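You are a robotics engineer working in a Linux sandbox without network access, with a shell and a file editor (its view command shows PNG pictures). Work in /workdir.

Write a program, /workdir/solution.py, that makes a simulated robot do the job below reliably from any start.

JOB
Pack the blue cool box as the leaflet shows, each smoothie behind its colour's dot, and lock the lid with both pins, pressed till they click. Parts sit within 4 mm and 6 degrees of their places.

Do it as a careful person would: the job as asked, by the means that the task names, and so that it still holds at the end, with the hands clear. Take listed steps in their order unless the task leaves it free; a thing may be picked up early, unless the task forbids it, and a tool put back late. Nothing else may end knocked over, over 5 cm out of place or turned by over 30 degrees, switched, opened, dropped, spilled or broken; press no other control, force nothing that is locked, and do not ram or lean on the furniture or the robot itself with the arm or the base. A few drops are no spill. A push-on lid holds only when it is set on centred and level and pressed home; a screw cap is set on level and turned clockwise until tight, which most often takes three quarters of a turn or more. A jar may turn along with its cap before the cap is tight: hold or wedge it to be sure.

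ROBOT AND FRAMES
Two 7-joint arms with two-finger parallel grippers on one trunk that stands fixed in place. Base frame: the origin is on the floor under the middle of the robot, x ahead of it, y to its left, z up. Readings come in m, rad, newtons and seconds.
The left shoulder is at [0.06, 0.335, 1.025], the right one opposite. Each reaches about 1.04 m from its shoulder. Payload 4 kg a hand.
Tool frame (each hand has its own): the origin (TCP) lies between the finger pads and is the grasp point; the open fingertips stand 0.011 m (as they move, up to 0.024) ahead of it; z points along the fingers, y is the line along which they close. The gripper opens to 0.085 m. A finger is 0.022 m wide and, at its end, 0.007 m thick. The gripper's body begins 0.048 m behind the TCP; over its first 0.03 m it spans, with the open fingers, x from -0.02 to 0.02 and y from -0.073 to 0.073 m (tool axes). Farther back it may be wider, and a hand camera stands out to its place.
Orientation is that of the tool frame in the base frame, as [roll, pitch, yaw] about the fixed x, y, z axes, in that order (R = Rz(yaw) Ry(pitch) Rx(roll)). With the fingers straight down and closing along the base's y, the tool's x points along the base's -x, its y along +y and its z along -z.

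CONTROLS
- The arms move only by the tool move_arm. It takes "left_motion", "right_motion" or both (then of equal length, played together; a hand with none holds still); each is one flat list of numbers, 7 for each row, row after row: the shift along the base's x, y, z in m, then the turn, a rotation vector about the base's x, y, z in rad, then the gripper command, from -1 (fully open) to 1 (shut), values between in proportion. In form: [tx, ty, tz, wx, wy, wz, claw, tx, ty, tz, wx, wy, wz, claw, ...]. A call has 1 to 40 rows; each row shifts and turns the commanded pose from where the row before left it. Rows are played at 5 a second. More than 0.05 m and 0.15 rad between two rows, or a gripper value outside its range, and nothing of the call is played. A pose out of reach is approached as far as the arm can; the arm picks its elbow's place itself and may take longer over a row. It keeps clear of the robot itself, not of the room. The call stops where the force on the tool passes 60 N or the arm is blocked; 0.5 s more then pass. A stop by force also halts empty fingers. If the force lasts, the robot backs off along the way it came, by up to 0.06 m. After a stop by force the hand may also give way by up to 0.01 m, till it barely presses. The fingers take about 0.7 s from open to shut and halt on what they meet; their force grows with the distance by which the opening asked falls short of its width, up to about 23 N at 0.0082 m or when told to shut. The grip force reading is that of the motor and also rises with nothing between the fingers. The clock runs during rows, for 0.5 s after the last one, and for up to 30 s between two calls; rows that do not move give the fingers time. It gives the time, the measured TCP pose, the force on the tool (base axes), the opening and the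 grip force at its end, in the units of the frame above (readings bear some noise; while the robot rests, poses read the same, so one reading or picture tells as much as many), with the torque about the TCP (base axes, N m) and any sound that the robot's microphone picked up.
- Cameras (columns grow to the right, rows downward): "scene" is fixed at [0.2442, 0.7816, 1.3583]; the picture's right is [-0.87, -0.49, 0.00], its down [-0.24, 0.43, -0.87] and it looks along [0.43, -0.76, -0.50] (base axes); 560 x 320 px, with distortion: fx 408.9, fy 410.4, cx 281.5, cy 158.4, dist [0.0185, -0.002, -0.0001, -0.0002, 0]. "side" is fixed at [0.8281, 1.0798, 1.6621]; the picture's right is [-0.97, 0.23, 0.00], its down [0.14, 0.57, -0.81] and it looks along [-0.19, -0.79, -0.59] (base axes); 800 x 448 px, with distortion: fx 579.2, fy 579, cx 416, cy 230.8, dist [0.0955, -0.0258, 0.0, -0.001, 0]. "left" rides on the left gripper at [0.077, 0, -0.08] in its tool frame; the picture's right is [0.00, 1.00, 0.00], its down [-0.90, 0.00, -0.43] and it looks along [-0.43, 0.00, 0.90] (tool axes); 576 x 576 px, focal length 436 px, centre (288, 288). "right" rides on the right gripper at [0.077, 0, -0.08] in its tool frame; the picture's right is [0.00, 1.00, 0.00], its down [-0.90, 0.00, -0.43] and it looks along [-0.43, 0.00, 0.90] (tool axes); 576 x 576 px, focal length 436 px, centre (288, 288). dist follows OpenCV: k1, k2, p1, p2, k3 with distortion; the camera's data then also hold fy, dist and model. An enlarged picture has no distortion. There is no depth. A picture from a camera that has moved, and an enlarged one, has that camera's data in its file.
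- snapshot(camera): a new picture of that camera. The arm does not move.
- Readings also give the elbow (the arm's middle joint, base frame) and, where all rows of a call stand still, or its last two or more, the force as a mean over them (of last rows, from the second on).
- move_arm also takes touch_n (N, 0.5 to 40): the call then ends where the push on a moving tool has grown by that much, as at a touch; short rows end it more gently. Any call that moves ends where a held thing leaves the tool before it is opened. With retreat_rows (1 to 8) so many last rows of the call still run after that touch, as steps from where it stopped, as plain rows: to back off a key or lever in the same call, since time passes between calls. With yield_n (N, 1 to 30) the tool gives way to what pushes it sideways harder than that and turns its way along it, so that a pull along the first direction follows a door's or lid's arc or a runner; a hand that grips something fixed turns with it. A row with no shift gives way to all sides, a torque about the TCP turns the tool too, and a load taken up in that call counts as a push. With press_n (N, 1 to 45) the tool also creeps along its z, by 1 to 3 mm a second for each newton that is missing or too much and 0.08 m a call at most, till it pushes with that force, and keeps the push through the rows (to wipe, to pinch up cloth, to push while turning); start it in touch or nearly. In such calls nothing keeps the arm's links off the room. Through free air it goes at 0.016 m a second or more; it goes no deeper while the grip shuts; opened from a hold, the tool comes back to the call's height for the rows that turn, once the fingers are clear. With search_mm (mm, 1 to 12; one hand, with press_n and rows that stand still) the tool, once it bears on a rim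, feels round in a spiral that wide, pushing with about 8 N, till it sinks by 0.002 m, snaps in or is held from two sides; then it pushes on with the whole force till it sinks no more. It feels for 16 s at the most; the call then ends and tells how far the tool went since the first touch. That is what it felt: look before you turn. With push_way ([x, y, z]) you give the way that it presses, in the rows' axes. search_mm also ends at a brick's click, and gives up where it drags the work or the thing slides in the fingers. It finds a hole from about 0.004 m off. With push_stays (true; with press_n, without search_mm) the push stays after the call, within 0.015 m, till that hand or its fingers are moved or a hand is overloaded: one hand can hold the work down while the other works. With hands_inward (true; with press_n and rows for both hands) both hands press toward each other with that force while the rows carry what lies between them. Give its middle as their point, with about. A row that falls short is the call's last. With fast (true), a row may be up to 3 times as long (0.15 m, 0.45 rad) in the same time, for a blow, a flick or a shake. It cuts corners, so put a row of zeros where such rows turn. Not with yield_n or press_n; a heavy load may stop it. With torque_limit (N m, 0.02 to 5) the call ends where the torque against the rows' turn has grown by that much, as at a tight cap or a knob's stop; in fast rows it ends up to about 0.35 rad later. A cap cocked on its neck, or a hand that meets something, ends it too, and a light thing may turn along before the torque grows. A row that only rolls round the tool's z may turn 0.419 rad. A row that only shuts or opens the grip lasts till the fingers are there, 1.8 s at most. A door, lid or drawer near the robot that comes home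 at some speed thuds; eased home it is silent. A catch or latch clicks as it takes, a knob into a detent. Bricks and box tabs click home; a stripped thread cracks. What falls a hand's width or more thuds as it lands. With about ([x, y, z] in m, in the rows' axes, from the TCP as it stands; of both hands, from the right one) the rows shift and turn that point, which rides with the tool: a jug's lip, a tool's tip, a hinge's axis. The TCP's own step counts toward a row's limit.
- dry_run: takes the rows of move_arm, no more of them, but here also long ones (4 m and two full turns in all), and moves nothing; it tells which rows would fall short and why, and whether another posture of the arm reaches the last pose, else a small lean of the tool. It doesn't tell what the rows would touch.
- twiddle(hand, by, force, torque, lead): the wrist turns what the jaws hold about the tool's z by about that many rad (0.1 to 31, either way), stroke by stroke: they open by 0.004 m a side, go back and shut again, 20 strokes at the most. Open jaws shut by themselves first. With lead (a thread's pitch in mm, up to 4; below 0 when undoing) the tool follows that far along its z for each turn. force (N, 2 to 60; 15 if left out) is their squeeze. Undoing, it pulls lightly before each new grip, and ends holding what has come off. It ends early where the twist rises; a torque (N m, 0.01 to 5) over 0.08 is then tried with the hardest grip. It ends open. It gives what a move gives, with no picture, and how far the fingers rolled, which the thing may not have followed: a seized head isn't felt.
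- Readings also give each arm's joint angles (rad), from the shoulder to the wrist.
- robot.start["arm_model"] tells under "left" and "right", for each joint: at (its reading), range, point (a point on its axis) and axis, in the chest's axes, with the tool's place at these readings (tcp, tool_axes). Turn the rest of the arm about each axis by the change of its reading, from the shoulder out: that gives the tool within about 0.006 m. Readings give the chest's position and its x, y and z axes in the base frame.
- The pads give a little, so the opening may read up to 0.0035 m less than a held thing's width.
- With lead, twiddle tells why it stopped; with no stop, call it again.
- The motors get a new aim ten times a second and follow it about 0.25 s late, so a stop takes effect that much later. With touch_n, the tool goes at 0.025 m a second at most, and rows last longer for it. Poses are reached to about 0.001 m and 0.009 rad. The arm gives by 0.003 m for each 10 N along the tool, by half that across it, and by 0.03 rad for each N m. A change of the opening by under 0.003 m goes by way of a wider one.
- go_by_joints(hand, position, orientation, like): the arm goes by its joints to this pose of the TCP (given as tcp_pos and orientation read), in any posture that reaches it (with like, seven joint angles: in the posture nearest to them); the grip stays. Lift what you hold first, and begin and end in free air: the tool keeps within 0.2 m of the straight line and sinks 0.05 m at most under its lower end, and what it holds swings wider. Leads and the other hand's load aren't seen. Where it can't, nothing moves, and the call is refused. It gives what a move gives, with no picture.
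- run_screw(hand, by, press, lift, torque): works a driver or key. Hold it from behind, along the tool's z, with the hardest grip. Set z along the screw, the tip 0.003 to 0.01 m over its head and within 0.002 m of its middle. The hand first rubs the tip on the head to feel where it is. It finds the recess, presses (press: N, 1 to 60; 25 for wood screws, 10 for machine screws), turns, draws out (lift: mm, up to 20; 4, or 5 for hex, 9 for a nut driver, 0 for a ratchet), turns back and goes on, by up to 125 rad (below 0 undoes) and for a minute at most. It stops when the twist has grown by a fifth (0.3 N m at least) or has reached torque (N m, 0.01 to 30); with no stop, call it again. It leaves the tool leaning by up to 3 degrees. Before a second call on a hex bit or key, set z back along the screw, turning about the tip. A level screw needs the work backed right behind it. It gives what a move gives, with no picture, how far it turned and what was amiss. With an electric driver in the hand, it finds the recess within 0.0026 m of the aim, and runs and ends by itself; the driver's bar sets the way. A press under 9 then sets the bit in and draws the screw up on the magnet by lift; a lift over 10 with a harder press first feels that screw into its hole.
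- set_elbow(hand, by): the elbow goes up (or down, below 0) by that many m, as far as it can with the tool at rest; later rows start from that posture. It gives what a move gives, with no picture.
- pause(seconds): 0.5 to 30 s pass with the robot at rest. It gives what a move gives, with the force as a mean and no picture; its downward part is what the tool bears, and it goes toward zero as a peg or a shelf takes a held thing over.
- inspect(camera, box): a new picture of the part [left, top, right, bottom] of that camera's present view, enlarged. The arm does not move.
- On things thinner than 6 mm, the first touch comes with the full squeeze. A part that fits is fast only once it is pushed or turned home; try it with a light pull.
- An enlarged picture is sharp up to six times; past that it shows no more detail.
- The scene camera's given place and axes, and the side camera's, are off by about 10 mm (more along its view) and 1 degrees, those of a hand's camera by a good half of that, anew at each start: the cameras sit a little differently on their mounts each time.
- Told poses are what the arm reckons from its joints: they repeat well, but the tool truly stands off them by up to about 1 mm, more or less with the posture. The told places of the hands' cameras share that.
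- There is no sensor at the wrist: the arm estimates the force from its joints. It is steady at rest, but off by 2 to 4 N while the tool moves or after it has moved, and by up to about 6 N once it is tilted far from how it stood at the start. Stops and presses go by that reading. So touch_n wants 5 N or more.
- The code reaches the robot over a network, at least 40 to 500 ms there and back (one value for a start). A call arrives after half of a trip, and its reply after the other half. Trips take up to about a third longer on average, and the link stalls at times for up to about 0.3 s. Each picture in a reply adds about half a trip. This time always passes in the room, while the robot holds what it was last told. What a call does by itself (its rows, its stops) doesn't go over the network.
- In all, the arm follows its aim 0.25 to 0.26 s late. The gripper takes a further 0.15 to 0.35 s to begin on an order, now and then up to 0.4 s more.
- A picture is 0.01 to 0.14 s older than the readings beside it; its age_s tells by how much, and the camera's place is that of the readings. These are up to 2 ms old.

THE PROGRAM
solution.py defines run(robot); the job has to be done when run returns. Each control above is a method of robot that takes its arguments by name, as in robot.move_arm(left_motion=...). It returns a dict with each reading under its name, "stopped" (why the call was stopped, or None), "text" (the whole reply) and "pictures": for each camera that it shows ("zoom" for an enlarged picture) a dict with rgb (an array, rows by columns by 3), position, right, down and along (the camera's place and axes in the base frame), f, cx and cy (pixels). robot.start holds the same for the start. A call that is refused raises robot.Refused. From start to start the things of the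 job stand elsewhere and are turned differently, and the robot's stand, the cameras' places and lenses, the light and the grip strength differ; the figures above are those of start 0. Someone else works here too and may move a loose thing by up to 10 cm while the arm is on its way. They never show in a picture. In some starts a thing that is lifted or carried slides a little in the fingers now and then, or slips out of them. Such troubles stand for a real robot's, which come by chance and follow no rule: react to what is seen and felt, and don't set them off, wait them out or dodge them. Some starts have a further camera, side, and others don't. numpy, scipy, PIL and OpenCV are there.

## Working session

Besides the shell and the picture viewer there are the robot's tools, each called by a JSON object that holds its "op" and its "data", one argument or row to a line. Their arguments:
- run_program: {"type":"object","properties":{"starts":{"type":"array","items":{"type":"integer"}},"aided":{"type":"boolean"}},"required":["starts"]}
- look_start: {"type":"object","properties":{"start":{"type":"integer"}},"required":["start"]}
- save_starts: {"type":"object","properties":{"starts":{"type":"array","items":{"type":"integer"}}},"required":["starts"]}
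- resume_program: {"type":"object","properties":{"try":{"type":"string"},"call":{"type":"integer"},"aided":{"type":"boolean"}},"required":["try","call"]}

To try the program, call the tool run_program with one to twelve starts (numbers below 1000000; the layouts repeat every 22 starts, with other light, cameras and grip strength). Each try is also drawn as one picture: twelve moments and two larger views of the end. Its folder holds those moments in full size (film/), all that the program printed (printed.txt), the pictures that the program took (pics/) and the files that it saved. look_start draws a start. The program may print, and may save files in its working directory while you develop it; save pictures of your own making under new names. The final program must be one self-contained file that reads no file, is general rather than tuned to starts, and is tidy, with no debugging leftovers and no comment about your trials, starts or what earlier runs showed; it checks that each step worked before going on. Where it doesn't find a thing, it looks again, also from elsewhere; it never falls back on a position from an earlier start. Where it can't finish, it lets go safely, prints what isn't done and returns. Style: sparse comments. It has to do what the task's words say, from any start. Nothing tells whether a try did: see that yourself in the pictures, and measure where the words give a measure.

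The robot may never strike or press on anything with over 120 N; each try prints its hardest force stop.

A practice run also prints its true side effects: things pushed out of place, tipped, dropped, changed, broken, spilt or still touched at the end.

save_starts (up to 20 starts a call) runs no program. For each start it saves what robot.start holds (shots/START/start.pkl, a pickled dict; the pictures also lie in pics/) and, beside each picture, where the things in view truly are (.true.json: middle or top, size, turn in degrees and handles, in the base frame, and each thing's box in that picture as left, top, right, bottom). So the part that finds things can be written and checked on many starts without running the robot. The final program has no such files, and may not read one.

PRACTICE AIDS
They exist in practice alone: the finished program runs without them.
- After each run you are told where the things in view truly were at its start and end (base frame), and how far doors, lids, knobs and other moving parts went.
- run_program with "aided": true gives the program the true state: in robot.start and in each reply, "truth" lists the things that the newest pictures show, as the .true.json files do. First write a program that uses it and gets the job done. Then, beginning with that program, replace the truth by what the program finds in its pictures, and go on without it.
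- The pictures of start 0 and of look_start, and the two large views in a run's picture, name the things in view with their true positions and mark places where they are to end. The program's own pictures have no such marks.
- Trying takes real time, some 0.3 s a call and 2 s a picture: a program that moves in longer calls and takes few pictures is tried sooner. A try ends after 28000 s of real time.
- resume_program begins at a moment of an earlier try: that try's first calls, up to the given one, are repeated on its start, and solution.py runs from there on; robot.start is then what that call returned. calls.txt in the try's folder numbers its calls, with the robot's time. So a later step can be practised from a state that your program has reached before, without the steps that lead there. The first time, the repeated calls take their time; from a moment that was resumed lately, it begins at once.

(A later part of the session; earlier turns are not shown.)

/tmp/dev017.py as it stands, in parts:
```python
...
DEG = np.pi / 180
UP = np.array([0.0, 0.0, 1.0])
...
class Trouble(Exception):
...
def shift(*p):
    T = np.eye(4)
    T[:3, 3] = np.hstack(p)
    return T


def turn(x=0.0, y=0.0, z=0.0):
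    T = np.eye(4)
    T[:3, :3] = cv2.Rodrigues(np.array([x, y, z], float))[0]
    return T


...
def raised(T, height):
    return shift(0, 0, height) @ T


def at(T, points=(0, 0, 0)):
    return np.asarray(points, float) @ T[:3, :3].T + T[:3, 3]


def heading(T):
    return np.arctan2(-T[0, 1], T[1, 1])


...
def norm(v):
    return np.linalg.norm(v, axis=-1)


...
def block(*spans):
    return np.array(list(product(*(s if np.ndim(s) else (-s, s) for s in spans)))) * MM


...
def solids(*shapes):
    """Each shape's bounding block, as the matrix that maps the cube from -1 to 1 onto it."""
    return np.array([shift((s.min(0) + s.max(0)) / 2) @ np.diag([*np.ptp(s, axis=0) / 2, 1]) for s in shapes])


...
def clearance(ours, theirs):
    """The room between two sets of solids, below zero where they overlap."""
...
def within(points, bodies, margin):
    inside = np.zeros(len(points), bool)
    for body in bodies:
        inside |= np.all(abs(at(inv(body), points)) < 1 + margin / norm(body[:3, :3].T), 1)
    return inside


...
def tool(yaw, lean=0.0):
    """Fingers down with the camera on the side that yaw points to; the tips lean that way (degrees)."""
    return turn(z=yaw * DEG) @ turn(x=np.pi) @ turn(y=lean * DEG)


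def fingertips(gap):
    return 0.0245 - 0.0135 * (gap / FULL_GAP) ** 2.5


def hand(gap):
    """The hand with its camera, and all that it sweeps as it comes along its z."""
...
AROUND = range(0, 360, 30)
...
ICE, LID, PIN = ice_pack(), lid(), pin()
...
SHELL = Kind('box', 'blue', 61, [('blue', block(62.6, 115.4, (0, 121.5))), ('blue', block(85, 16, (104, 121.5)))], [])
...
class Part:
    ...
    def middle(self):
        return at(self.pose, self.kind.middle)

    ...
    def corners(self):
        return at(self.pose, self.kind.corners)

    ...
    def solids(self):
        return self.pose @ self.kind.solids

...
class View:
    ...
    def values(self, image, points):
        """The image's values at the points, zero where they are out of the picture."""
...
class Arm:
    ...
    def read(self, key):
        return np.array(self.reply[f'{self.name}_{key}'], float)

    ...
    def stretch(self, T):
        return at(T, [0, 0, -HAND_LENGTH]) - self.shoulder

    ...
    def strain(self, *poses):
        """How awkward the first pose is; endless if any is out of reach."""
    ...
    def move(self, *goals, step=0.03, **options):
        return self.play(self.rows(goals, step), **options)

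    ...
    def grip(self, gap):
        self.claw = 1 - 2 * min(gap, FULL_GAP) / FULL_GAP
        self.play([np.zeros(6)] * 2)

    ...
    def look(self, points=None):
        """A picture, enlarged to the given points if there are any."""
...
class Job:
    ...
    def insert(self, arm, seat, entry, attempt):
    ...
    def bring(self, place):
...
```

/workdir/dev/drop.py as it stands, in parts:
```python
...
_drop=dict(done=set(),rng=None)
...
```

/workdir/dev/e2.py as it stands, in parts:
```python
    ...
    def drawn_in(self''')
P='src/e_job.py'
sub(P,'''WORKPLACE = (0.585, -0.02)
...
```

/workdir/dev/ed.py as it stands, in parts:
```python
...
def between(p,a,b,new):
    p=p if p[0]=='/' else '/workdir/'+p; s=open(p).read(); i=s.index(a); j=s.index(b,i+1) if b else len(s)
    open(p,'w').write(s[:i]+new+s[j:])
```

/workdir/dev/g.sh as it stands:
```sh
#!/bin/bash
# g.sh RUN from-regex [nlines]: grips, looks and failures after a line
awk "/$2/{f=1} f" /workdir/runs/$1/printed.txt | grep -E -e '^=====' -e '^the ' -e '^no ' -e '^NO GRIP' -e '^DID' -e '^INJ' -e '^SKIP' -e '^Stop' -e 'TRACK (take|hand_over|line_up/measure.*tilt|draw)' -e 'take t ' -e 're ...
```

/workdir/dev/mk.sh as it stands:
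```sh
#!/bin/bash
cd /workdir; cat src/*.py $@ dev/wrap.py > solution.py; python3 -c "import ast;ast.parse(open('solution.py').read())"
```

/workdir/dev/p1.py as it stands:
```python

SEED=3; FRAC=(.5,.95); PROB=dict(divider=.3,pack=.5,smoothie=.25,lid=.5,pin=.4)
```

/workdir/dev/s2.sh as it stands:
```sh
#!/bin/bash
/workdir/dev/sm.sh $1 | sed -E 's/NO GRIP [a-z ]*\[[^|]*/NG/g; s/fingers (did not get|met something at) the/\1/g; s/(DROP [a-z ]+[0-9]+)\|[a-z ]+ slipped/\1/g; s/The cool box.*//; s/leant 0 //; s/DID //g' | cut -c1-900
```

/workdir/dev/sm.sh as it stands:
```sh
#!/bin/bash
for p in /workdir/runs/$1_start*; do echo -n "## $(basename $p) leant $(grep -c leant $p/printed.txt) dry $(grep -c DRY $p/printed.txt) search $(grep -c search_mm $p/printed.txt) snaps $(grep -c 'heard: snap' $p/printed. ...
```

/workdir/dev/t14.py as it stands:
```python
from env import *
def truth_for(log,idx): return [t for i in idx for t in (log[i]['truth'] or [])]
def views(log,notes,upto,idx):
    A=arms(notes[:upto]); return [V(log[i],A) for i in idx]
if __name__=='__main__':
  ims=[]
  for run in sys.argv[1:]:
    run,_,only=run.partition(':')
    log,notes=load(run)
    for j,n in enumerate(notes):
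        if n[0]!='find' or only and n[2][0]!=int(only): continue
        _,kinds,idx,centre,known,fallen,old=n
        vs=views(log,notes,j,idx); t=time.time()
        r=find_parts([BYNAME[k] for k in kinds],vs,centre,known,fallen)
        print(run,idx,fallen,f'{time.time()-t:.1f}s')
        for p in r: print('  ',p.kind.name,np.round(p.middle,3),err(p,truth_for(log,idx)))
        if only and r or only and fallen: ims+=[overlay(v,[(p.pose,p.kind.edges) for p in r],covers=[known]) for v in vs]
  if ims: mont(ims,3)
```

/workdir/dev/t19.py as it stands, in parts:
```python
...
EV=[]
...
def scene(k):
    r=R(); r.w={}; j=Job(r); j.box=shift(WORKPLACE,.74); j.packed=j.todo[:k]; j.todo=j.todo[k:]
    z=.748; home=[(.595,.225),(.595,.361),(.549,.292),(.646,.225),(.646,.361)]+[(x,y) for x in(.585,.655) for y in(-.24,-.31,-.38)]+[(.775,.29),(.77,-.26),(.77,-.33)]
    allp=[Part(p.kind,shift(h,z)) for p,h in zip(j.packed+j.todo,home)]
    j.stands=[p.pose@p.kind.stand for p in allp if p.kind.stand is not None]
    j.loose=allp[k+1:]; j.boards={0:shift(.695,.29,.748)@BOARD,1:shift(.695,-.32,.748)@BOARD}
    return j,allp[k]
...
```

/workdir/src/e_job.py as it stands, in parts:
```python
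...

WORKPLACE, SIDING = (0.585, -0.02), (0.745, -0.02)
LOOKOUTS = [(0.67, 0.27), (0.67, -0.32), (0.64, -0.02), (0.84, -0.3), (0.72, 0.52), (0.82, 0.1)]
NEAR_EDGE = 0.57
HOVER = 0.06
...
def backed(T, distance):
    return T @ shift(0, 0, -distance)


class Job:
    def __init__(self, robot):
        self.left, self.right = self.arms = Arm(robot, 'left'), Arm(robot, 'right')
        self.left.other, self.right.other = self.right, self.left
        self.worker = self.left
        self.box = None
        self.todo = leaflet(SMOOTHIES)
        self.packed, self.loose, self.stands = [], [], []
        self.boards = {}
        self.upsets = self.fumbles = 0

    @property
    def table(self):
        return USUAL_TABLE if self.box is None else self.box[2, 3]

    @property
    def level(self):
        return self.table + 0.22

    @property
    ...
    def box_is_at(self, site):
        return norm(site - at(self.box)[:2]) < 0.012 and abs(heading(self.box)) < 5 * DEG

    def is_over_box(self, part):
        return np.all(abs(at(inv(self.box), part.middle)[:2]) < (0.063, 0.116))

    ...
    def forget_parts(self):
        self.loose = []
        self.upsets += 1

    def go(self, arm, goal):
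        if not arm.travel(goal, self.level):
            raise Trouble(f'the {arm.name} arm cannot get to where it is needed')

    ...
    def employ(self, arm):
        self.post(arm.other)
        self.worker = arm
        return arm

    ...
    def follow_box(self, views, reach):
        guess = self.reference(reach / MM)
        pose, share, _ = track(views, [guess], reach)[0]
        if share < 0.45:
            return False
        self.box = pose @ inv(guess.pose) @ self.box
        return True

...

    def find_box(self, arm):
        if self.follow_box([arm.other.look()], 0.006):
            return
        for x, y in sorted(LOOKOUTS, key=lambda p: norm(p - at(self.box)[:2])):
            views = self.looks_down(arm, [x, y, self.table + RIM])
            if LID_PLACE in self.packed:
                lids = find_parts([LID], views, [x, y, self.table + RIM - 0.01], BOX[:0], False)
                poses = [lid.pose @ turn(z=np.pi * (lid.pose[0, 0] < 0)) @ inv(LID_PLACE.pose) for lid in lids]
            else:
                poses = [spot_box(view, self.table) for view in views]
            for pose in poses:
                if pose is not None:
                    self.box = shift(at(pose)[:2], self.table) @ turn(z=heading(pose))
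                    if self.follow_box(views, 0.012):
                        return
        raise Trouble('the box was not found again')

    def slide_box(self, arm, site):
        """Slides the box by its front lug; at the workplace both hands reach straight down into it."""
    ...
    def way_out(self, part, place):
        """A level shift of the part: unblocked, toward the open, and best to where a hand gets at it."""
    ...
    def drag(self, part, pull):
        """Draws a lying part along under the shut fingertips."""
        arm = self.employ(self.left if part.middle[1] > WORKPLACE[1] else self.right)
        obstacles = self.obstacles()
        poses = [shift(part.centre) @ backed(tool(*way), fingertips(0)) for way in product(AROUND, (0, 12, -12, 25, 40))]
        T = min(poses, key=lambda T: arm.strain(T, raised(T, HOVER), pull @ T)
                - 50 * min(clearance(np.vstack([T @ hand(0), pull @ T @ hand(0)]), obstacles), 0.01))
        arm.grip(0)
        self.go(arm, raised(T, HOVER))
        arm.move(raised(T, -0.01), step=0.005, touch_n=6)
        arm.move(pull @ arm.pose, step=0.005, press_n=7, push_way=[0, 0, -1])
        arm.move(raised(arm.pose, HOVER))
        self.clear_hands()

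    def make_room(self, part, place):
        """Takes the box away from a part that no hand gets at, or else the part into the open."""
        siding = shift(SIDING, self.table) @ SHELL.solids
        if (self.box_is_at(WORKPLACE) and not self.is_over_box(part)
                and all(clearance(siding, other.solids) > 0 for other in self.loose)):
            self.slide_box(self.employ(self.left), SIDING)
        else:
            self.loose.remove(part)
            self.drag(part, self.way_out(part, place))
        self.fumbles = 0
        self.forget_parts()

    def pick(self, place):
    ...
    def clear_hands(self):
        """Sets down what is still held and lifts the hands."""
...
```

View /workdir/dev/a.png

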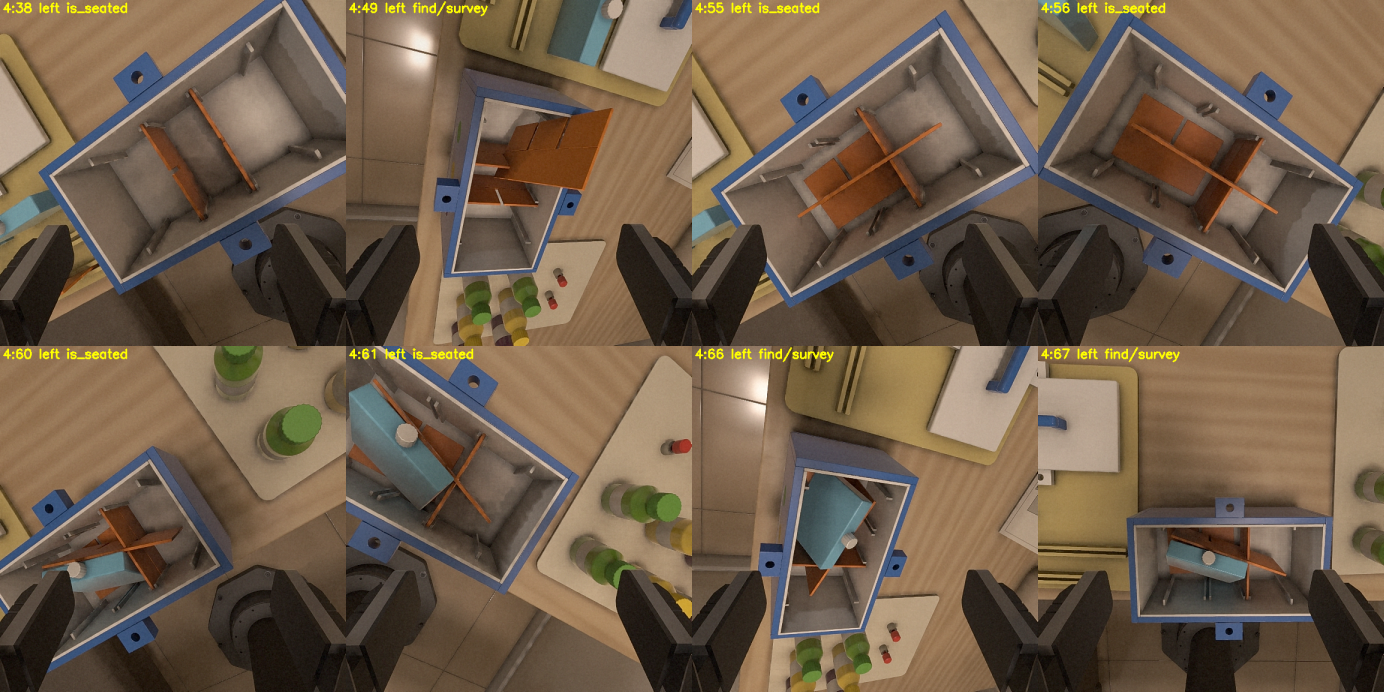

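```bash
cd /workdir && cp -r src old/src_017 && cat dev/ed.py && python3 - <<'EOF'
import re
p='src/e_job.py'; s=open(p).read()
def sub(a,b):
    global s
    assert s.count(a)==1,(s.count(a),a)
    s=s.replace(a,b)
sub('''    def find_box(self, arm):
        if self.follow_box([arm.other.look()], 0.006):
            return
        for x, y in sorted(LOOKOUTS, key=lambda p: norm(p - at(self.box)[:2])):
''','''    def find_box(self, arm):
        """Where the box is seen nowhere, something may cover its rim; it is checked again before each use."""
        last = self.box
        if self.follow_box([arm.other.look()], 0.006):
            return
        for x, y in sorted(LOOKOUTS, key=lambda p: norm(p - at(last)[:2])):
''')
sub('''        raise Trouble('the box was not found again')
''','''        self.box = last
''')
sub('''        arm = self.employ(self.left if part.middle[1] > WORKPLACE[1] else self.right)
        obstacles = self.obstacles()
        poses = [shift(part.centre) @ backed(tool(*way), fingertips(0)) for way in product(AROUND, (0, 12, -12, 25, 40))]
        T = min(poses, key=lambda T: arm.strain(T, raised(T, HOVER), pull @ T)
                - 50 * min(clearance(np.vstack([T @ hand(0), pull @ T @ hand(0)]), obstacles), 0.01))
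        arm.grip(0)
        self.go(arm, raised(T, HOVER))
        arm.move(raised(T, -0.01), step=0.005, touch_n=6)
        arm.move(pull @ arm.pose, step=0.005, press_n=7, push_way=[0, 0, -1])
        arm.move(raised(arm.pose, HOVER))
        self.clear_hands()
''','''        obstacles, options = self.obstacles(), []
        for arm, yaw, lean in product(self.arms, AROUND, (0, 12, -12, 25, 40)):
            T = shift(part.centre) @ backed(tool(yaw, lean), fingertips(0))
            stages = [T, raised(T, HOVER), pull @ T]
            room = clearance(np.vstack([stage @ hand(0) for stage in stages]), obstacles)
            if room > -0.002 and arm.strain(*stages) < np.inf:
                options.append((arm.strain(*stages) + norm(arm.stretch(T)) - 50 * min(room, 0.01), arm, T))
        if not options:
            raise Trouble(f'no hand can get at the {part.kind.name}')
        _, arm, T = min(options, key=lambda option: option[0])
        self.employ(arm).grip(0)
        self.go(arm, raised(T, HOVER))
        arm.move(raised(T, -0.01), step=0.005, touch_n=6)
        if within(at(arm.pose, [fingertips(0) * UP]), part.solids, 0.01)[0]:
            arm.move(pull @ arm.pose, step=0.005, press_n=7, push_way=[0, 0, -1])
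        arm.move(raised(arm.pose, HOVER))
        self.clear_hands()
''')
sub('''        siding = shift(SIDING, self.table) @ SHELL.solids
        if (self.box_is_at(WORKPLACE) and not self.is_over_box(part)
                and all(clearance(siding, other.solids) > 0 for other in self.loose)):
            self.slide_box(self.employ(self.left), SIDING)
        else:
            self.loose.remove(part)
            self.drag(part, self.way_out(part, place))
        self.fumbles = 0
        self.forget_parts()
''','''        self.fumbles = 0
        in_lane = {other for other in self.loose if clearance(self.box @ LANE, other.solids) < 0}
        if self.box_is_at(WORKPLACE) and not self.is_over_box(part) and in_lane <= {part}:
            for site in [HALFWAY, WORKPLACE] if in_lane else [SIDING]:
                self.slide_box(self.employ(self.left), site)
        else:
            self.loose.remove(part)
            self.drag(part, self.way_out(part, place))
        self.forget_parts()
''')
sub('''WORKPLACE, SIDING = (0.585, -0.02), (0.745, -0.02)
''','''WORKPLACE, HALFWAY, SIDING = (0.585, -0.02), (0.66, -0.02), (0.745, -0.02)
LANE = solids(block((62.6, 235), 115.4, (0, 121.5)))
''')
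open(p,'w').write(s)
EOF
cat dev/t19.py
```

```text
def sub(p,*pairs):
    p=p if p[0]=='/' else '/workdir/'+p; s=open(p).read()
    for a,b in zip(pairs[::2],pairs[1::2]):
        assert s.count(a)==1,(a,s.count(a)); s=s.replace(a,b)
    open(p,'w').write(s)
def between(p,a,b,new):
    p=p if p[0]=='/' else '/workdir/'+p; s=open(p).read(); i=s.index(a); j=s.index(b,i+1) if b else len(s)
    open(p,'w').write(s[:i]+new+s[j:])
# kinematic dry test of recovery planning
from env import *
import collections
start=pickle.load(open('/workdir/shots/0/start.pkl','rb'))
class R:
    Refused=KeyError
    def __init__(s): s.start=dict(start); s.st=dict(start,stopped=None,text=''); s.width=0
    def dry_run(s,**k): return dict(text='')
    def set_elbow(s,**k): return s.st
    def move_arm(s,**k):
        h='left' if 'left_motion' in k else 'right'; rows=np.reshape(k[h+'_motion'],(-1,7)); st=s.st=dict(s.st)
        assert norm(rows[:,:3]).max()<=.05 and norm(rows[:,3:6]).max()<=.15
        Q=Rotation.from_euler('xyz',st[h+'_orientation'])
        for r in rows: Q=Rotation.from_rotvec(r[3:6])*Q
        st[h+'_orientation']=Q.as_euler('xyz'); st[h+'_tcp_pos']=st[h+'_tcp_pos']+rows[:,:3].sum(0)
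        st[h+'_finger_gap']=(1-rows[-1,6])/2*.085 if rows[-1,6]<1 else s.w.get(h,0)
        return st
Arm.look=lambda *a:None
import env; env.refine=lambda v,p,*a:(p,Match(p.pose,1,99))
Job.follow_box=lambda *a:True
Job.measure=lambda s,arm,v,o=():[Match(g.pose,1,99) for g in o]
EV=[]
def spy(n):
    f=getattr(Job,n)
    def w(s,*a):
        if n=='take': a[0].robot.w[a[0].name]=a[2].width; EV.append(f'{a[0].name[0]}{a[2].width*1000:.0f}'+(f's{a[2].slant}' if a[2].slant else ''))
        else: EV.append(n)
        if n=='slide_box': a[0].robot.w[a[0].name]=.032
        if n=='drag':
            p=a[0]; r=f(s,*a); p.pose=a[1]@p.pose; s.loose.append(p); return r
        return f(s,*a)
    setattr(Job,n,w)
for n in('take','slide_box','drag','draw_nearer'): spy(n)
Job.forget_parts=lambda s:None
def scene(k):
    r=R(); r.w={}; j=Job(r); j.box=shift(WORKPLACE,.74); j.packed=j.todo[:k]; j.todo=j.todo[k:]
    z=.748; home=[(.595,.225),(.595,.361),(.549,.292),(.646,.225),(.646,.361)]+[(x,y) for x in(.585,.655) for y in(-.24,-.31,-.38)]+[(.775,.29),(.77,-.26),(.77,-.33)]
    allp=[Part(p.kind,shift(h,z)) for p,h in zip(j.packed+j.todo,home)]
    j.stands=[p.pose@p.kind.stand for p in allp if p.kind.stand is not None]
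    j.loose=allp[k+1:]; j.boards={0:shift(.695,.29,.748)@BOARD,1:shift(.695,-.32,.748)@BOARD}
    return j,allp[k]
if __name__=='__main__':
  rng=np.random.default_rng(0)
  for k in map(int,sys.argv[2:]):
    C=collections.Counter(); t=time.time()
    for trial in range(int(sys.argv[1])):
        j,p=scene(k); kind=p.kind; home=at(p.pose)
        while trial:
            c=home+(at(j.box)-home)*rng.uniform(0,.8)+rng.normal(0,.06,3)
            T=turn(z=rng.uniform(0,6.3))@turn(y=(np.pi/2 if kind is not LID else rng.uniform(0,.8)))@shift(0,0,-kind.corners[:,2].max()/2)
            p=Part(kind,shift(c[:2],0)@T); p.pose=raised(p.pose,.74-p.corners[:,2].min())
            if clearance(p.solids,np.vstack(list(j.boards.values())))<0: p.pose=raised(p.pose,.008)
            if clearance(p.solids,np.vstack(j.stands))<0: p.pose=raised(p.pose,.0145)
            if clearance(p.solids,j.obstacles())>0 and c[0]>.51: break
        j.loose.append(p); EV.clear(); j.find=lambda kind:[p]
        try: j.bring(j.todo[0]); C[' '.join(EV)]+=1
        except (Trouble,ValueError) as e: C[' '.join(EV)+' FAIL '+str(e)]+=1
    print(kind.name,f'{(time.time()-t)/int(sys.argv[1]):.1f}s'); [print('   ',n,s) for s,n in C.most_common()]
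```

```bash
cd /workdir/dev && cat env.py | head -20; export OMP_NUM_THREADS=1; (timeout 500 python3 t19.py 25 0 3 > /tmp/a.txt 2>&1 &) ; timeout 500 python3 t19.py 25 6 12 > /tmp/b.txt 2>&1; sleep 20; cut -c1-200 /tmp/a.txt /tmp/b.txt
```

```text
import sys,glob,pickle,time; sys.path.insert(0,'/workdir/dev')
from u import *
for f in sorted(glob.glob('/workdir/src/*.py')): exec(compile(open(f).read(),f,'exec'))
np.set_printoptions(suppress=True,linewidth=200)
class FakeArm:
    def __init__(s,name): s.name=name; s.mount=np.eye(4); s.white=np.array([190,170,148],np.float32)
def arms(notes):
    A={n:FakeArm(n) for n in('left','right')}
    for n in notes:
        if n[0]=='cal': A[n[1]].mount=n[2]; A[n[1]].box=n[3]
        if n[0]=='white': A[n[1]].white=n[2]
    return A
def tcp(l,n=None):
    n=n or l['cam']; T=shift(l['read'][n+'_tcp_pos']); T[:3,:3]=Rotation.from_euler('xyz',l['read'][n+'_orientation']).as_matrix(); return T
def V(l,A): return View(pic(l),A[l['cam']],np.vstack([tcp(l,n)@hand(min(.085,max(0,l['read'][n+'_finger_gap']))) for n in A]))
def rect(v,o,u,w,ur,wr,sc=5,grid=10):
    U,V=np.meshgrid(np.arange(ur[0],ur[1],1/sc),np.arange(wr[1],wr[0],-1/sc))
    P=np.array(o)+(U[...,None]*u+V[...,None]*w)/1000
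    uv=v.project(P).astype(np.float32)
    im=cv2.remap((255*(v.rgb[...,::-1]/255.)**.7).astype(np.uint8),uv[...,0],uv[...,1],cv2.INTER_CUBIC)
short divider 1.0s
    11 l75 r3
    5 slide_box drag FAIL no hand can get at the short divider
    3 slide_box drag l75 r3 slide_box
    3 slide_box l75 r3 slide_box
    1 l3
    1 r75 l3
    1 drag FAIL no hand can get at the short divider
ice pack 0.7s
    20 l16 r20 l16
    3 slide_box l16 r20 l16 slide_box
    1 l16
    1 slide_box slide_box slide_box slide_box slide_box slide_box slide_box slide_box slide_box slide_box slide_box slide_box slide_box slide_box slide_box slide_box FAIL no hand can get at the ice pa
purple smoothie 0.9s
    16 r44 l30
    2 slide_box drag r44 l30 slide_box
    2 l30s-18
    1 r30
    1 r30s-27
    1 r30s-36
    1 l30s-36
    1 slide_box r30s18 slide_box
pin 1.4s
    14 r8 l18
    3 r18
    2 slide_box slide_box slide_box slide_box slide_box slide_box slide_box slide_box slide_box slide_box slide_box slide_box slide_box slide_box slide_box slide_box FAIL no hand can get at the pin
    1 r18s18 l18
    1 r18s-9
    1 l18
    1 r18 l18
    1 r8s-9 l18
    1 r18s-36
```

```bash
cd /workdir/dev && cat > t22.py <<'EOF'
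from t19 import *
_d=Job.drag
def d(s,part,pull):
    try: return _d(s,part,pull)
    except Trouble:
        ob=s.obstacles(); best=[]
        for arm,yaw,lean in product(s.arms,AROUND,(0,12,-12,25,40)):
            T=shift(part.centre)@backed(tool(yaw,lean),fingertips(0))
            if arm.strain(T,raised(T,HOVER),pull@T)<np.inf: best.append([clearance(x@hand(0),ob) for x in (T,pull@T)])
        best=np.array(best).reshape(-1,2)
        print(np.round(part.centre,3),round(heading(part.pose)/DEG),np.round(at(pull),3),len(best),np.round(best.max(0,initial=-1),3),np.round(best.min(1).max(initial=-1),3)); raise
Job.drag=d
rng=np.random.default_rng(0)
for trial in range(25):
    j,p=scene(0); kind=p.kind; home=at(p.pose)
    while trial:
        c=home+(at(j.box)-home)*rng.uniform(0,.8)+rng.normal(0,.06,3)
        T=turn(z=rng.uniform(0,6.3))@turn(y=(np.pi/2 if kind is not LID else rng.uniform(0,.8)))@shift(0,0,-kind.corners[:,2].max()/2)
        p=Part(kind,shift(c[:2],0)@T); p.pose=raised(p.pose,.74-p.corners[:,2].min())
        if clearance(p.solids,np.vstack(list(j.boards.values())))<0: p.pose=raised(p.pose,.008)
        if clearance(p.solids,np.vstack(j.stands))<0: p.pose=raised(p.pose,.0145)
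        if clearance(p.solids,j.obstacles())>0 and c[0]>.51: break
    j.loose.append(p); EV.clear(); j.find=lambda kind:[p]
    try: j.bring(j.todo[0])
    except Trouble: pass
EOF
OMP_NUM_THREADS=1 python3 t22.py
```

```text
[0.778 0.207 0.75 ] 59 [ 0.043 -0.025  0.   ] 11 [-0.011 -0.011] -0.011
[0.766 0.188 0.75 ] 97 [-0.121  0.07   0.   ] 24 [-0.011 -0.013] -0.014
[0.582 0.018 0.742] -11 [-0.    -0.025  0.   ] 94 [-0.008 -0.008] -0.008
[0.722 0.249 0.75 ] -45 [-0.   -0.09  0.  ] 38 [-0.008  0.004] -0.008
[0.729 0.227 0.75 ] 169 [-0.121 -0.07   0.   ] 40 [-0.008 -0.005] -0.008
[0.721 0.186 0.75 ] -126 [-0.121 -0.07   0.   ] 40 [-0.008  0.032] -0.008
```

```bash
cd /workdir && python3 - <<'EOF'
import sys; sys.path.insert(0,'dev')
from ed import *
between('dev/drop.py','_pick=Job.pick',None,'''_find=Job.find
def w(self,kind):
    try: return _find(self,kind)
    except Trouble as t:
        _drop['lost']+=str(t).startswith('no '); raise
Job.find=w
''')
EOF
dev/mk.sh dev/p1.py dev/drop.py
```

```text
(no output)
```

{"op": "run_program", "data": {
  "starts": [3,18],
  "aided": true
}}

```text
start 3: the program ran to its end; ended at 1462 s after 919 calls; force stops 0; side effects: cb pin0 on the floor; picture: runs/018_start3/film.png
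truly, at the start (base frame, m): blue cool box middle [0.784, 0.002, 0.801], turned -95.0 degrees; short divider middle [0.608, 0.361, 0.785], turned -91.0 degrees; short divider middle [0.604, 0.225, 0.785], turned -91.0 degrees; long divider middle [0.561, 0.294, 0.785], turned -91.0 degrees; ice pack middle [0.659, 0.359, 0.799], turned -1.0 degrees; ice pack middle [0.655, 0.224, 0.799], turned -1.0 degrees; green smoothie bottle middle [0.588, -0.224, 0.799], turned -93.0 degrees; green smoothie bottle middle [0.673, -0.228, 0.799], turned -93.0 degrees; yellow smoothie bottle middle [0.584, -0.309, 0.799], turned -93.0 degrees; yellow smoothie bottle middle [0.669, -0.313, 0.799], turned -93.0 degrees; purple smoothie bottle middle [0.58, -0.394, 0.799], turned -93.0 degrees; purple smoothie bottle middle [0.665, -0.397, 0.799], turned -93.0 degrees; cool box lid middle [0.789, 0.288, 0.772], turned -91.0 degrees; locking pin middle [0.772, -0.26, 0.766], turned -93.0 degrees; locking pin middle [0.768, -0.33, 0.766], turned -93.0 degrees; yellow packing board middle [0.707, 0.29, 0.751], turned -91.0 degrees
truly, at the end (base frame, m): blue cool box middle [0.589, -0.021, 0.801], turned -90.0 degrees; short divider middle [0.589, 0.005, 0.79], turned 180.0 degrees; short divider middle [0.589, -0.047, 0.79], turned 0.0 degrees; long divider middle [0.589, -0.021, 0.79], turned -89.0 degrees; ice pack middle [0.59, 0.073, 0.804], turned 90.0 degrees; ice pack middle [0.589, -0.116, 0.804], turned -90.0 degrees; green smoothie bottle middle [0.563, 0.032, 0.804], turned -94.0 degrees; green smoothie bottle middle [0.616, 0.031, 0.804], turned -66.0 degrees; yellow smoothie bottle middle [0.562, -0.021, 0.804], turned -93.0 degrees; yellow smoothie bottle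 middle [0.617, -0.02, 0.804], turned -93.0 degrees; purple smoothie bottle middle [0.566, -0.084, 0.804], turned -97.0 degrees; purple smoothie bottle middle [0.618, -0.075, 0.804], turned -106.0 degrees; cool box lid middle [0.59, -0.022, 0.881], turned -90.0 degrees; locking pin middle [0.039, 0.26, 0.009], turned 63.0 degrees; locking pin middle [0.515, -0.021, 0.867], turned -32.0 degrees; yellow packing board middle [0.707, 0.291, 0.751], turned -91.0 degrees
                                                                                                                                                                                                                                                                                                                                                                                                                                                                                                                                                                                                                                                                                                                                                                                                                                                                                                                                                                                                                                                                                                                                                                                                                                                                                                                                                                                                                                                                                                                                                                                                                                                                                                                                                                                                                                                                                                                                                                                                          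                                                                                                                                                                                                                                                                                                                                                                                                                                                                                                                                                                                      end

start 18: the program ran to its end; ended at 6341 s after 1927 calls; force stops 0; side effects: none; picture: runs/018_start18/film.png
truly, at the start (base frame, m): blue cool box middle [0.785, -0.015, 0.801], turned -65.0 degrees; short divider middle [0.605, 0.371, 0.785], turned -88.0 degrees; short divider middle [0.61, 0.235, 0.785], turned -88.0 degrees; long divider middle [0.562, 0.302, 0.785], turned -88.0 degrees; ice pack middle [0.656, 0.373, 0.799], turned 2.0 degrees; ice pack middle [0.66, 0.237, 0.799], turned 2.0 degrees; green smoothie bottle middle [0.57, -0.27, 0.799], turned -81.0 degrees; green smoothie bottle middle [0.654, -0.257, 0.799], turned -81.0 degrees; yellow smoothie bottle middle [0.583, -0.354, 0.799], turned -81.0 degrees; yellow smoothie bottle middle [0.667, -0.341, 0.799], turned -81.0 degrees; purple smoothie bottle middle [0.597, -0.438, 0.799], turned -81.0 degrees; purple smoothie bottle middle [0.681, -0.425, 0.799], turned -81.0 degrees; cool box lid middle [0.79, 0.31, 0.772], turned -88.0 degrees; locking pin middle [0.757, -0.269, 0.766], turned -81.0 degrees; locking pin middle [0.768, -0.338, 0.766], turned -81.0 degrees; cream packing board middle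 [0.697, -0.339, 0.751], turned -81.0 degrees
truly, at the end (base frame, m): blue cool box middle [0.587, -0.019, 0.801], turned -90.0 degrees; short divider middle [0.586, 0.007, 0.79], turned -180.0 degrees; short divider middle [0.587, -0.045, 0.79], turned 0.0 degrees; long divider middle [0.587, -0.018, 0.79], turned -88.0 degrees; ice pack middle [0.656, 0.373, 0.799], turned 2.0 degrees; ice pack middle [0.588, -0.019, 0.838], turned 1.0 degrees; green smoothie bottle middle [0.57, -0.27, 0.799], turned -81.0 degrees; green smoothie bottle middle [0.654, -0.257, 0.799], turned -81.0 degrees; yellow smoothie bottle middle [0.583, -0.354, 0.799], turned -81.0 degrees; yellow smoothie bottle middle [0.667, -0.341, 0.799], turned -81.0 degrees; purple smoothie bottle middle [0.597, -0.438, 0.799], turned -81.0 degrees; purple smoothie bottle middle [0.681, -0.425, 0.799], turned -81.0 degrees; cool box lid middle [0.79, 0.31, 0.772], turned -88.0 degrees; locking pin middle [0.757, -0.269, 0.766], turned -81.0 degrees; locking pin middle [0.768, -0.338, 0.766], turned -81.0 degrees; cream packing board middle [0.697, -0.339, 0.751], turned -81.0 degrees
                                                                                                                                                                                                                                                                                                                                                                                                                                                                                                                                                                                                                                                                                                                                                                                                                                                                                                                                                                                                                                                                                                                                                                                                                                                                     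                                                                                                                                                                                                                                                                                                                                                                                                                                                                                                                                                                                                                                                                                                                                                                                                                                                                                                                                                                                                                                                                                                                                                                                                                                                                                                                           end
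```

```bash
cd /workdir; dev/s2.sh 018; dev/g.sh 018_start18 'INJECTED DROP ice' 40; dev/g.sh 018_start3 'purple' 12;  grep -E 'purple' runs/018_start3/printed.txt | grep -E 'is_seated|SEATED|INJ' | cut -c1-220
```

```text
## 018_start18 dry 1 search 1 snaps 0: DROP short 14|2 short slipped|NG|NG|drag|hand_over|DROP long 11|DROP ice pack 11|NG|drag|NG|drag|NG|drag|NG|drag|NG|drag|NG|drag|NG|drag|NG|drag|no hand can get at the ice pack|NG|drag|NG|drag|NG|drag|NG|drag|NG|drag|NG|drag|NG|drag|NG|drag|no hand can get at the ice pack|NG|drag|NG|drag|NG|drag|NG|drag|NG|drag|NG|drag|NG|drag|NG|drag|no hand can get at the ice pack|NG|drag|NG|drag|NG|drag|NG|drag|NG|drag|NG|drag|NG|drag|NG|drag|no hand can get at the ice pack|NG|drag|NG|drag|NG|drag|NG|drag|NG|drag|NG|drag|NG|drag|NG|drag|no hand can get at the ice pack|NG|drag|NG|drag|NG|drag|NG|drag|NG|drag|NG|drag|NG|drag|NG|drag|no hand can get at the ice pack|SKIPPED ice pack|
## 018_start3 dry 1 search 0 snaps 1: box is not where it was|short slipped|DROP ice pack 11|2 hand_over|DROP purple 15|DROP purple 9|hand_over|draw_nearer|DROP lid 9|DROP pin 16|pin is not where it was|2 no pin was found|SKIPPED pin|
INJECTED DROP ice 11
the ice slipped out of the left hand
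NO GRIP ice [0.587 0.005 0.838] tilt 90.3 yaw 179.6 | err [1.4 1. -0.3] T 90 yaw 67.0
 #381 l make_room/drag [0.5874, 0.0055, 0.8725] F [0.2, 2.0, 2.9] gap 0.0 {'touch_n': 6} ["stopped in row 13 TOUCH
 #382 l make_room/drag [0.5875, -0.0204, 0.8724] F [0.8, 3.5, 6.3] gap 0.0 {'press_n': 7, 'push_way': [0, 0, -1]} 
DID drag
NO GRIP ice [0.6 -0.02 0.838] tilt 90.2 yaw -0.0 | err [13.2 0.5 -0.2] T 90 yaw -11.0
 #410 r make_room/drag [0.5999, -0.0211, 0.8723] F [-0.4, -1.3, 2.8] gap 0.0 {'touch_n': 6} ["stopped in row 13 TOUCH
 #411 r make_room/drag [0.5765, -0.021, 0.8724] F [6.1, -0.3, 6.0] gap 0.0 {'press_n': 7, 'push_way': [0, 0, -1]} 
DID drag
NO GRIP ice [0.587 -0.021 0.838] tilt 90.1 yaw 179.8 | err [0.6 0.2 -0.4] T 90 yaw -16.0
 #441 r make_room/drag [0.581, -0.0217, 0.8742] F [0.5, -0.2, 2.0] gap 0.0 {'touch_n': 6} ["stopped in row 12 TOUCH
 #442 r make_room/drag [0.5813, -0.0178, 0.8742] F [0.5, -3.6, 6.3] gap 0.0 {'press_n': 7, 'push_way': [0, 0, -1]} 
DID drag
NO GRIP ice [0.588 -0.017 0.838] tilt 90.0 yaw 179.8 | err [0.9 0.4 -0.5] T 90 yaw 5.0
 #473 r make_room/drag [0.5877, -0.0165, 0.8725] F [-1.7, -1.5, 2.9] gap 0.0 {'touch_n': 6} ["stopped in row 13 TOUCH
 #474 r make_room/drag [0.5938, -0.0197, 0.8721] F [-3.5, 3.3, 5.2] gap 0.0 {'press_n': 7, 'push_way': [0, 0, -1]} 
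DID drag
NO GRIP ice [0.601 -0.017 0.837] tilt 90.0 yaw -0.1 | err [12.5 0.5 -0.6] T 90 yaw 0.0
 #504 r make_room/drag [0.6012, -0.0178, 0.8724] F [0.5, -1.9, 1.2] gap 0.0 {'touch_n': 6} ["stopped in row 12 TOUCH
 #505 r make_room/drag [0.5801, -0.0174, 0.8725] F [4.8, -0.2, 7.8] gap 0.0 {'press_n': 7, 'push_way': [0, 0, -1]} 
DID drag
NO GRIP ice [0.587 -0.017 0.838] tilt 90.1 yaw 179.8 | err [0.7 0.6 -0.5] T 90 yaw -2.0
 #536 r make_room/drag [0.5861, -0.0174, 0.8724] F [0.3, -2.2, 0.7] gap 0.0 {'touch_n': 6} ["stopped in row 13 TOUCH
 #537 r make_room/drag [0.588, -0.0199, 0.8723] F [-3.2, 1.2, 4.4] gap 0.0 {'press_n': 7, 'push_way': [0, 0, -1]} 
DID drag
NO GRIP ice [0.601 -0.019 0.837] tilt 90.0 yaw -0.0 | err [12.5 0.8 -0.6] T 90 yaw 3.0
 #567 r make_room/drag [0.6009, -0.0195, 0.8724] F [1.4, -0.2, 1.2] gap 0.0 {'touch_n': 6} ["stopped in row 13 TOUCH
 #568 r make_room/drag [0.5785, -0.0198, 0.8725] F [4.5, -0.5, 5.3] gap 0.0 {'press_n': 7, 'push_way': [0, 0, -1]} 
DID drag
NO GRIP ice [0.587 -0.019 0.838] tilt 90.2 yaw 179.9 | err [0.7 0.8 -0.4] T 90 yaw 3.0
 #599 r make_room/drag [0.5875, -0.0194, 0.8725] F [0.9, -1.0, 1.3] gap 0.0 {'touch_n': 6} ["stopped in row 12 TOUCH
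 #600 r make_room/drag [0.5897, -0.0159, 0.8722] F [1.7, -2.7, 4.2] gap 0.0 {'press_n': 7, 'push_way': [0, 0, -1]} 
DID drag
no hand can get at the ice
NO GRIP ice [0.601 -0.016 0.838] tilt 90.0 yaw -0.1 | err [12.6 0.2 -0.4] T 90 yaw 8.0
 #641 r make_room/drag [0.6009, -0.016, 0.8724] F [-1.0, -2.3, 3.3] gap 0.0 {'touch_n': 6} ["stopped in row 13 TOUCH
 #642 r make_room/drag [0.5787, -0.0158, 0.8723] F [7.0, -0.3, 4.9] gap 0.0 {'press_n': 7, 'push_way': [0, 0, -1]} 
DID drag
NO GRIP ice [0.587 -0.016 0.838] tilt 90.0 yaw -179.5 | err [0.8 1. -0.3] T 90 yaw 11.0
===== right green [0.588 -0.224 0.799] tilt 0.0 yaw -0.0 | err [0. 0.4 0.3] T 0 yaw -93.0 grip [0. 0. 106.] [0. -0. -1.] [0.03 0.045 0.024 0. ]
 take/reach_for [80] share 0.85 moved [0.8 -0.7 0. ] [0. 0. -0.] t0.0 y-0.0 err [0.8 -0.3 0.3] T 0 yaw -93.0
 #326 r take [0.5887, -0.2232, 0.8551] F [1.6, 2.5, -2.9] gap 0.0299 
 line_up/measure [81, 82] share 0.69 moved [0.5 0.5 0.2] [-0. -0.5 -0. ] t0.5 y0.1 err [0.7 -0.5 1.2] T 0 yaw -93.0
 #333 r insert [0.5632, 0.0322, 0.8602] F [-1.5, -0.9, 3.9] gap 0.0299 {'touch_n': 6} 
===== right green [0.673 -0.228 0.799] tilt 0.0 yaw -0.0 | err [0.1 0.3 0.3] T 0 yaw -93.0 grip [-2. 0. 106.] [0.21 -0. -0.98] [0.03 0.045 0. 0. ]
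 take/reach_for [86] share 0.92 moved [0.7 -0.4 0. ] [0. 0. 0.2] t0.0 y0.2 err [0.8 -0.1 0.3] T 0 yaw -93.0
 #350 r take [0.6712, -0.2281, 0.8533] F [-0.9, 2.7, -0.2] gap 0.0296 
 line_up/measure [87, 88] share 0.56 moved [0.5 0.5 -1.5] [-0. -0.7 -0. ] t0.4 y30.0 err [0.5 -0.7 0.9] T 0 yaw -63.0
 #357 r insert [0.6138, 0.0298, 0.8586] F [0.8, 2.3, -1.0] gap 0.0296 {'touch_n': 6} ["stopped in row 24 TOUCH
===== right yellow [0.584 -0.309 0.799] tilt 0.0 yaw -0.0 | err [0.2 0.3 -0.4] T 0 yaw -93.0 grip [0. 0. 106.] [0. -0. -1.] [0.03 0.045 0.024 0. ]
 take/reach_for [92] share 0.81 moved [0.3 -0.4 0. ] [0. 0. 0.1] t0.0 y0.1 err [0.6 -0.1 -0.4] T 0 yaw -93.0
INJECTED DROP purple smoothie 15
 TRACK is_seated [106, 107, 108] share 0.32 moved [ 1.5 -3.5  3.1] [ 0. -0.  0.] purple smoothie [ 0.562 -0.077  0.806] tilt 0.0 yaw -0.2 | err [-3.6  6.9  1.6] true tilt 0 yaw -97.0
SEATED purple smoothie True
INJECTED DROP purple smoothie 9
 TRACK is_seated [114, 115, 116] share 0.00 moved [-0.  0.  0.] [ 0.  0. -0.] purple smoothie [ 0.614 -0.074  0.802] tilt 0.0 yaw -0.3 | err [48.2  9.8 -2. ] true tilt 0 yaw -97.0
SEATED purple smoothie False
 TRACK is_seated [127, 128, 129] share 0.57 moved [ 2.5 -1.   0.2] [ 0.3  0.5 -0. ] purple smoothie [ 0.617 -0.075  0.802] tilt 0.5 yaw -0.2 | err [-0.8  0.1 -1.5] true tilt 0 yaw -106.0
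SEATED purple smoothie True
```

```bash
cd /workdir && cat > dev/t23.py <<'EOF'
import glob,re,numpy as np,collections
D=collections.defaultdict(list)
for f in sorted(glob.glob('/workdir/runs/01[3-8]_*/printed.txt')):
    L=open(f).read().split('\n'); rel=False
    for i,l in enumerate(L):
        if l.startswith(' RELEASE'): rel=True
        if 'looking again' in l: rel=False
        m=re.match(r' TRACK is_seated .*share ([\d.]+) moved \[([^]]*)\] \[([^]]*)\] ([a-z ]+) \[',l)
        if m:
            k=m[4].split()[-1] if 'div' not in m[4] else m[4]; v=[float(m[1]),*map(float,m[2].split())]; ok='True' in L[i+1]
            if rel: D[k].append(v)
            if rel!=ok: print(f[14:26],'placed' if rel else 'fell',ok,l[17:200])
            rel=False
for k,v in D.items():
    v=np.array(v); o=np.hypot(v[:,1],v[:,2])
    print(k,len(v),'share',np.percentile(v[:,0],[0,2,10,50]).round(2),'off',np.percentile(o,[50,90,98,100]).round(1),'z',np.percentile(v[:,3],[0,50,98,100]).round(1))
EOF
python3 dev/t23.py; cat dev/t18.py | head -30
```

```text
013_start6/p placed False [95, 96, 97] share 0.14 moved [8.6 6.3 0.1] [-0.  -0.4  0.1] lid [ 0.531 -0.015  0.881] tilt 0.4 yaw 31.5 | err [-233.9 -295.   109.2] true tilt 0 yaw -91.0
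013_start6/p placed False [106, 107, 108] share 0.10 moved [1.4 1.4 6.7] [-0.3 -0.1 -0.3] lid [ 0.582 -0.011  0.888] tilt 0.3 yaw 2.8 | err [-182.6 -290.7  116.4] true tilt 0 yaw -90.0
014_start19/ placed False [80, 81, 82] share 0.00 moved [ 0. -0.  0.] [0. 0. 0.] ice pack [ 0.591 -0.112  0.803] tilt 0.0 yaw 90.4 | err [ -57.7 -336.3    4.4] true tilt 0 yaw 12.0
014_start23/ placed False [62, 63, 64] share 0.33 moved [-0.4 -1.1  5. ] [ 0.1 -0.4 -0.3] ice pack [ 0.588 -0.116  0.807] tilt 0.4 yaw 89.6 | err [ 0.5 -1.7  3.1] true tilt 0 yaw -90.0
016_start0/p fell True [28, 29, 30] share 0.54 moved [-1.2  0.8 -0.2] [-0.1 -0.3  0. ] short divider [0.586 0.007 0.79 ] tilt 0.3 yaw 90.6 | err [ 0.5 -0.4 -0.4] true tilt 0 yaw -179.0
016_start18/ placed False [267, 268, 269] share 0.00 moved [ 0. -0.  0.] [ 0.  0. -0.] green smoothie [0.559 0.035 0.803] tilt 0.0 yaw 0.4 | err [-12.  300.7   4.2] true tilt 0 yaw -79.0
016_start18/ placed False [279, 280, 281] share 0.00 moved [0. 0. 0.] [0. 0. 0.] green smoothie [0.559 0.035 0.803] tilt 0.0 yaw 0.4 | err [ -6.5 299.7   4. ] true tilt 0 yaw -81.0
016_start18/ placed False [310, 311, 312] share 0.56 moved [-7.3 -3.5 -0.6] [-0.   0.5  0.1] green smoothie [0.604 0.032 0.804] tilt 0.5 yaw -1.7 | err [-0.5  0.  -0.5] true tilt 0 yaw -46.0
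017_start18/ placed False [314, 315, 316] share 0.00 moved [0. 0. 0.] [ 0.  0. -0.] pin [ 0.605 -0.029  0.868] tilt 0.0 yaw -19.9 | err [142.4 -52.4  -5.6] true tilt 6 yaw -99.0
017_start18/ placed False [329, 330, 331] share 0.00 moved [-0.  0.  0.] [ 0.  0. -0.] pin [ 0.606 -0.03   0.868] tilt 0.0 yaw -19.9 | err [142.9 -52.8  -6.1] true tilt 6 yaw -99.0
018_start3/p fell True [106, 107, 108] share 0.32 moved [ 1.5 -3.5  3.1] [ 0. -0.  0.] purple smoothie [ 0.562 -0.077  0.806] tilt 0.0 yaw -0.2 | err [-3.6  6.9  1.6] true tilt 0 yaw -97.0
short divider 81 share [0.47 0.48 0.5  0.55] off [0.7 1.1 2.  3.6] z [-0.9  0.   0.6  1. ]
long divider 38 share [0.36 0.4  0.45 0.5 ] off [1.  1.8 2.8 3.7] z [-1.1  1.4  3.6  4.9]
pack 73 share [0.   0.31 0.37 0.43] off [0.8 1.6 1.9 2.5] z [-0.6  0.7  4.6  5. ]
smoothie 195 share [0.   0.48 0.51 0.59] off [1.  2.  2.6 8.1] z [-2.3 -0.7  0.4  1.3]
lid 32 share [0.1  0.12 0.87 0.93] off [ 0.5  1.3  5.3 10.7] z [-1.3 -0.4  3.1  6.7]
pin 58 share [0.   0.11 0.82 0.87] off [1.1 2.  2.8 3. ] z [0.  3.6 8.8 9.7]
from t14 import *
import inspect
src=open('/workdir/src/c_vision.py').read(); src=src[src.index('def find_parts'):]
src=src.replace("            likely[part] = match.share\n","            likely[part] = match.share; print('L',part.kind.name,np.round(part.middle,3),round(tilt(part.pose)/DEG),np.round(match[1:],2))\n").replace("        whole =","        print('  B',part.kind.name,np.round(part.middle,3),round(tilt(part.pose)/DEG),np.round(match[1:],2))\n        whole =")
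exec(src)
ims=[]
for run in sys.argv[1:]:
    run,_,only=run.partition(':'); log,notes=load(run)
    js=[j for j,n in enumerate(notes) if n[0]=='find' and n[2][0]==int(only)]
    _,kinds,idx,centre,known,fallen,old=notes[js[0]]; fallen=notes[js[-1]][5]
    vs=views(log,notes,js[0],idx); r=find_parts([BYNAME[k] for k in kinds],vs,centre,known,fallen)
    for p in r: print('  ',p.kind.name,np.round(p.middle,3),err(p,truth_for(log,idx)))
    ims+=[overlay(v,[(p.pose,p.kind.edges) for p in r],covers=[known]) for v in vs]
mont(ims,3)
```

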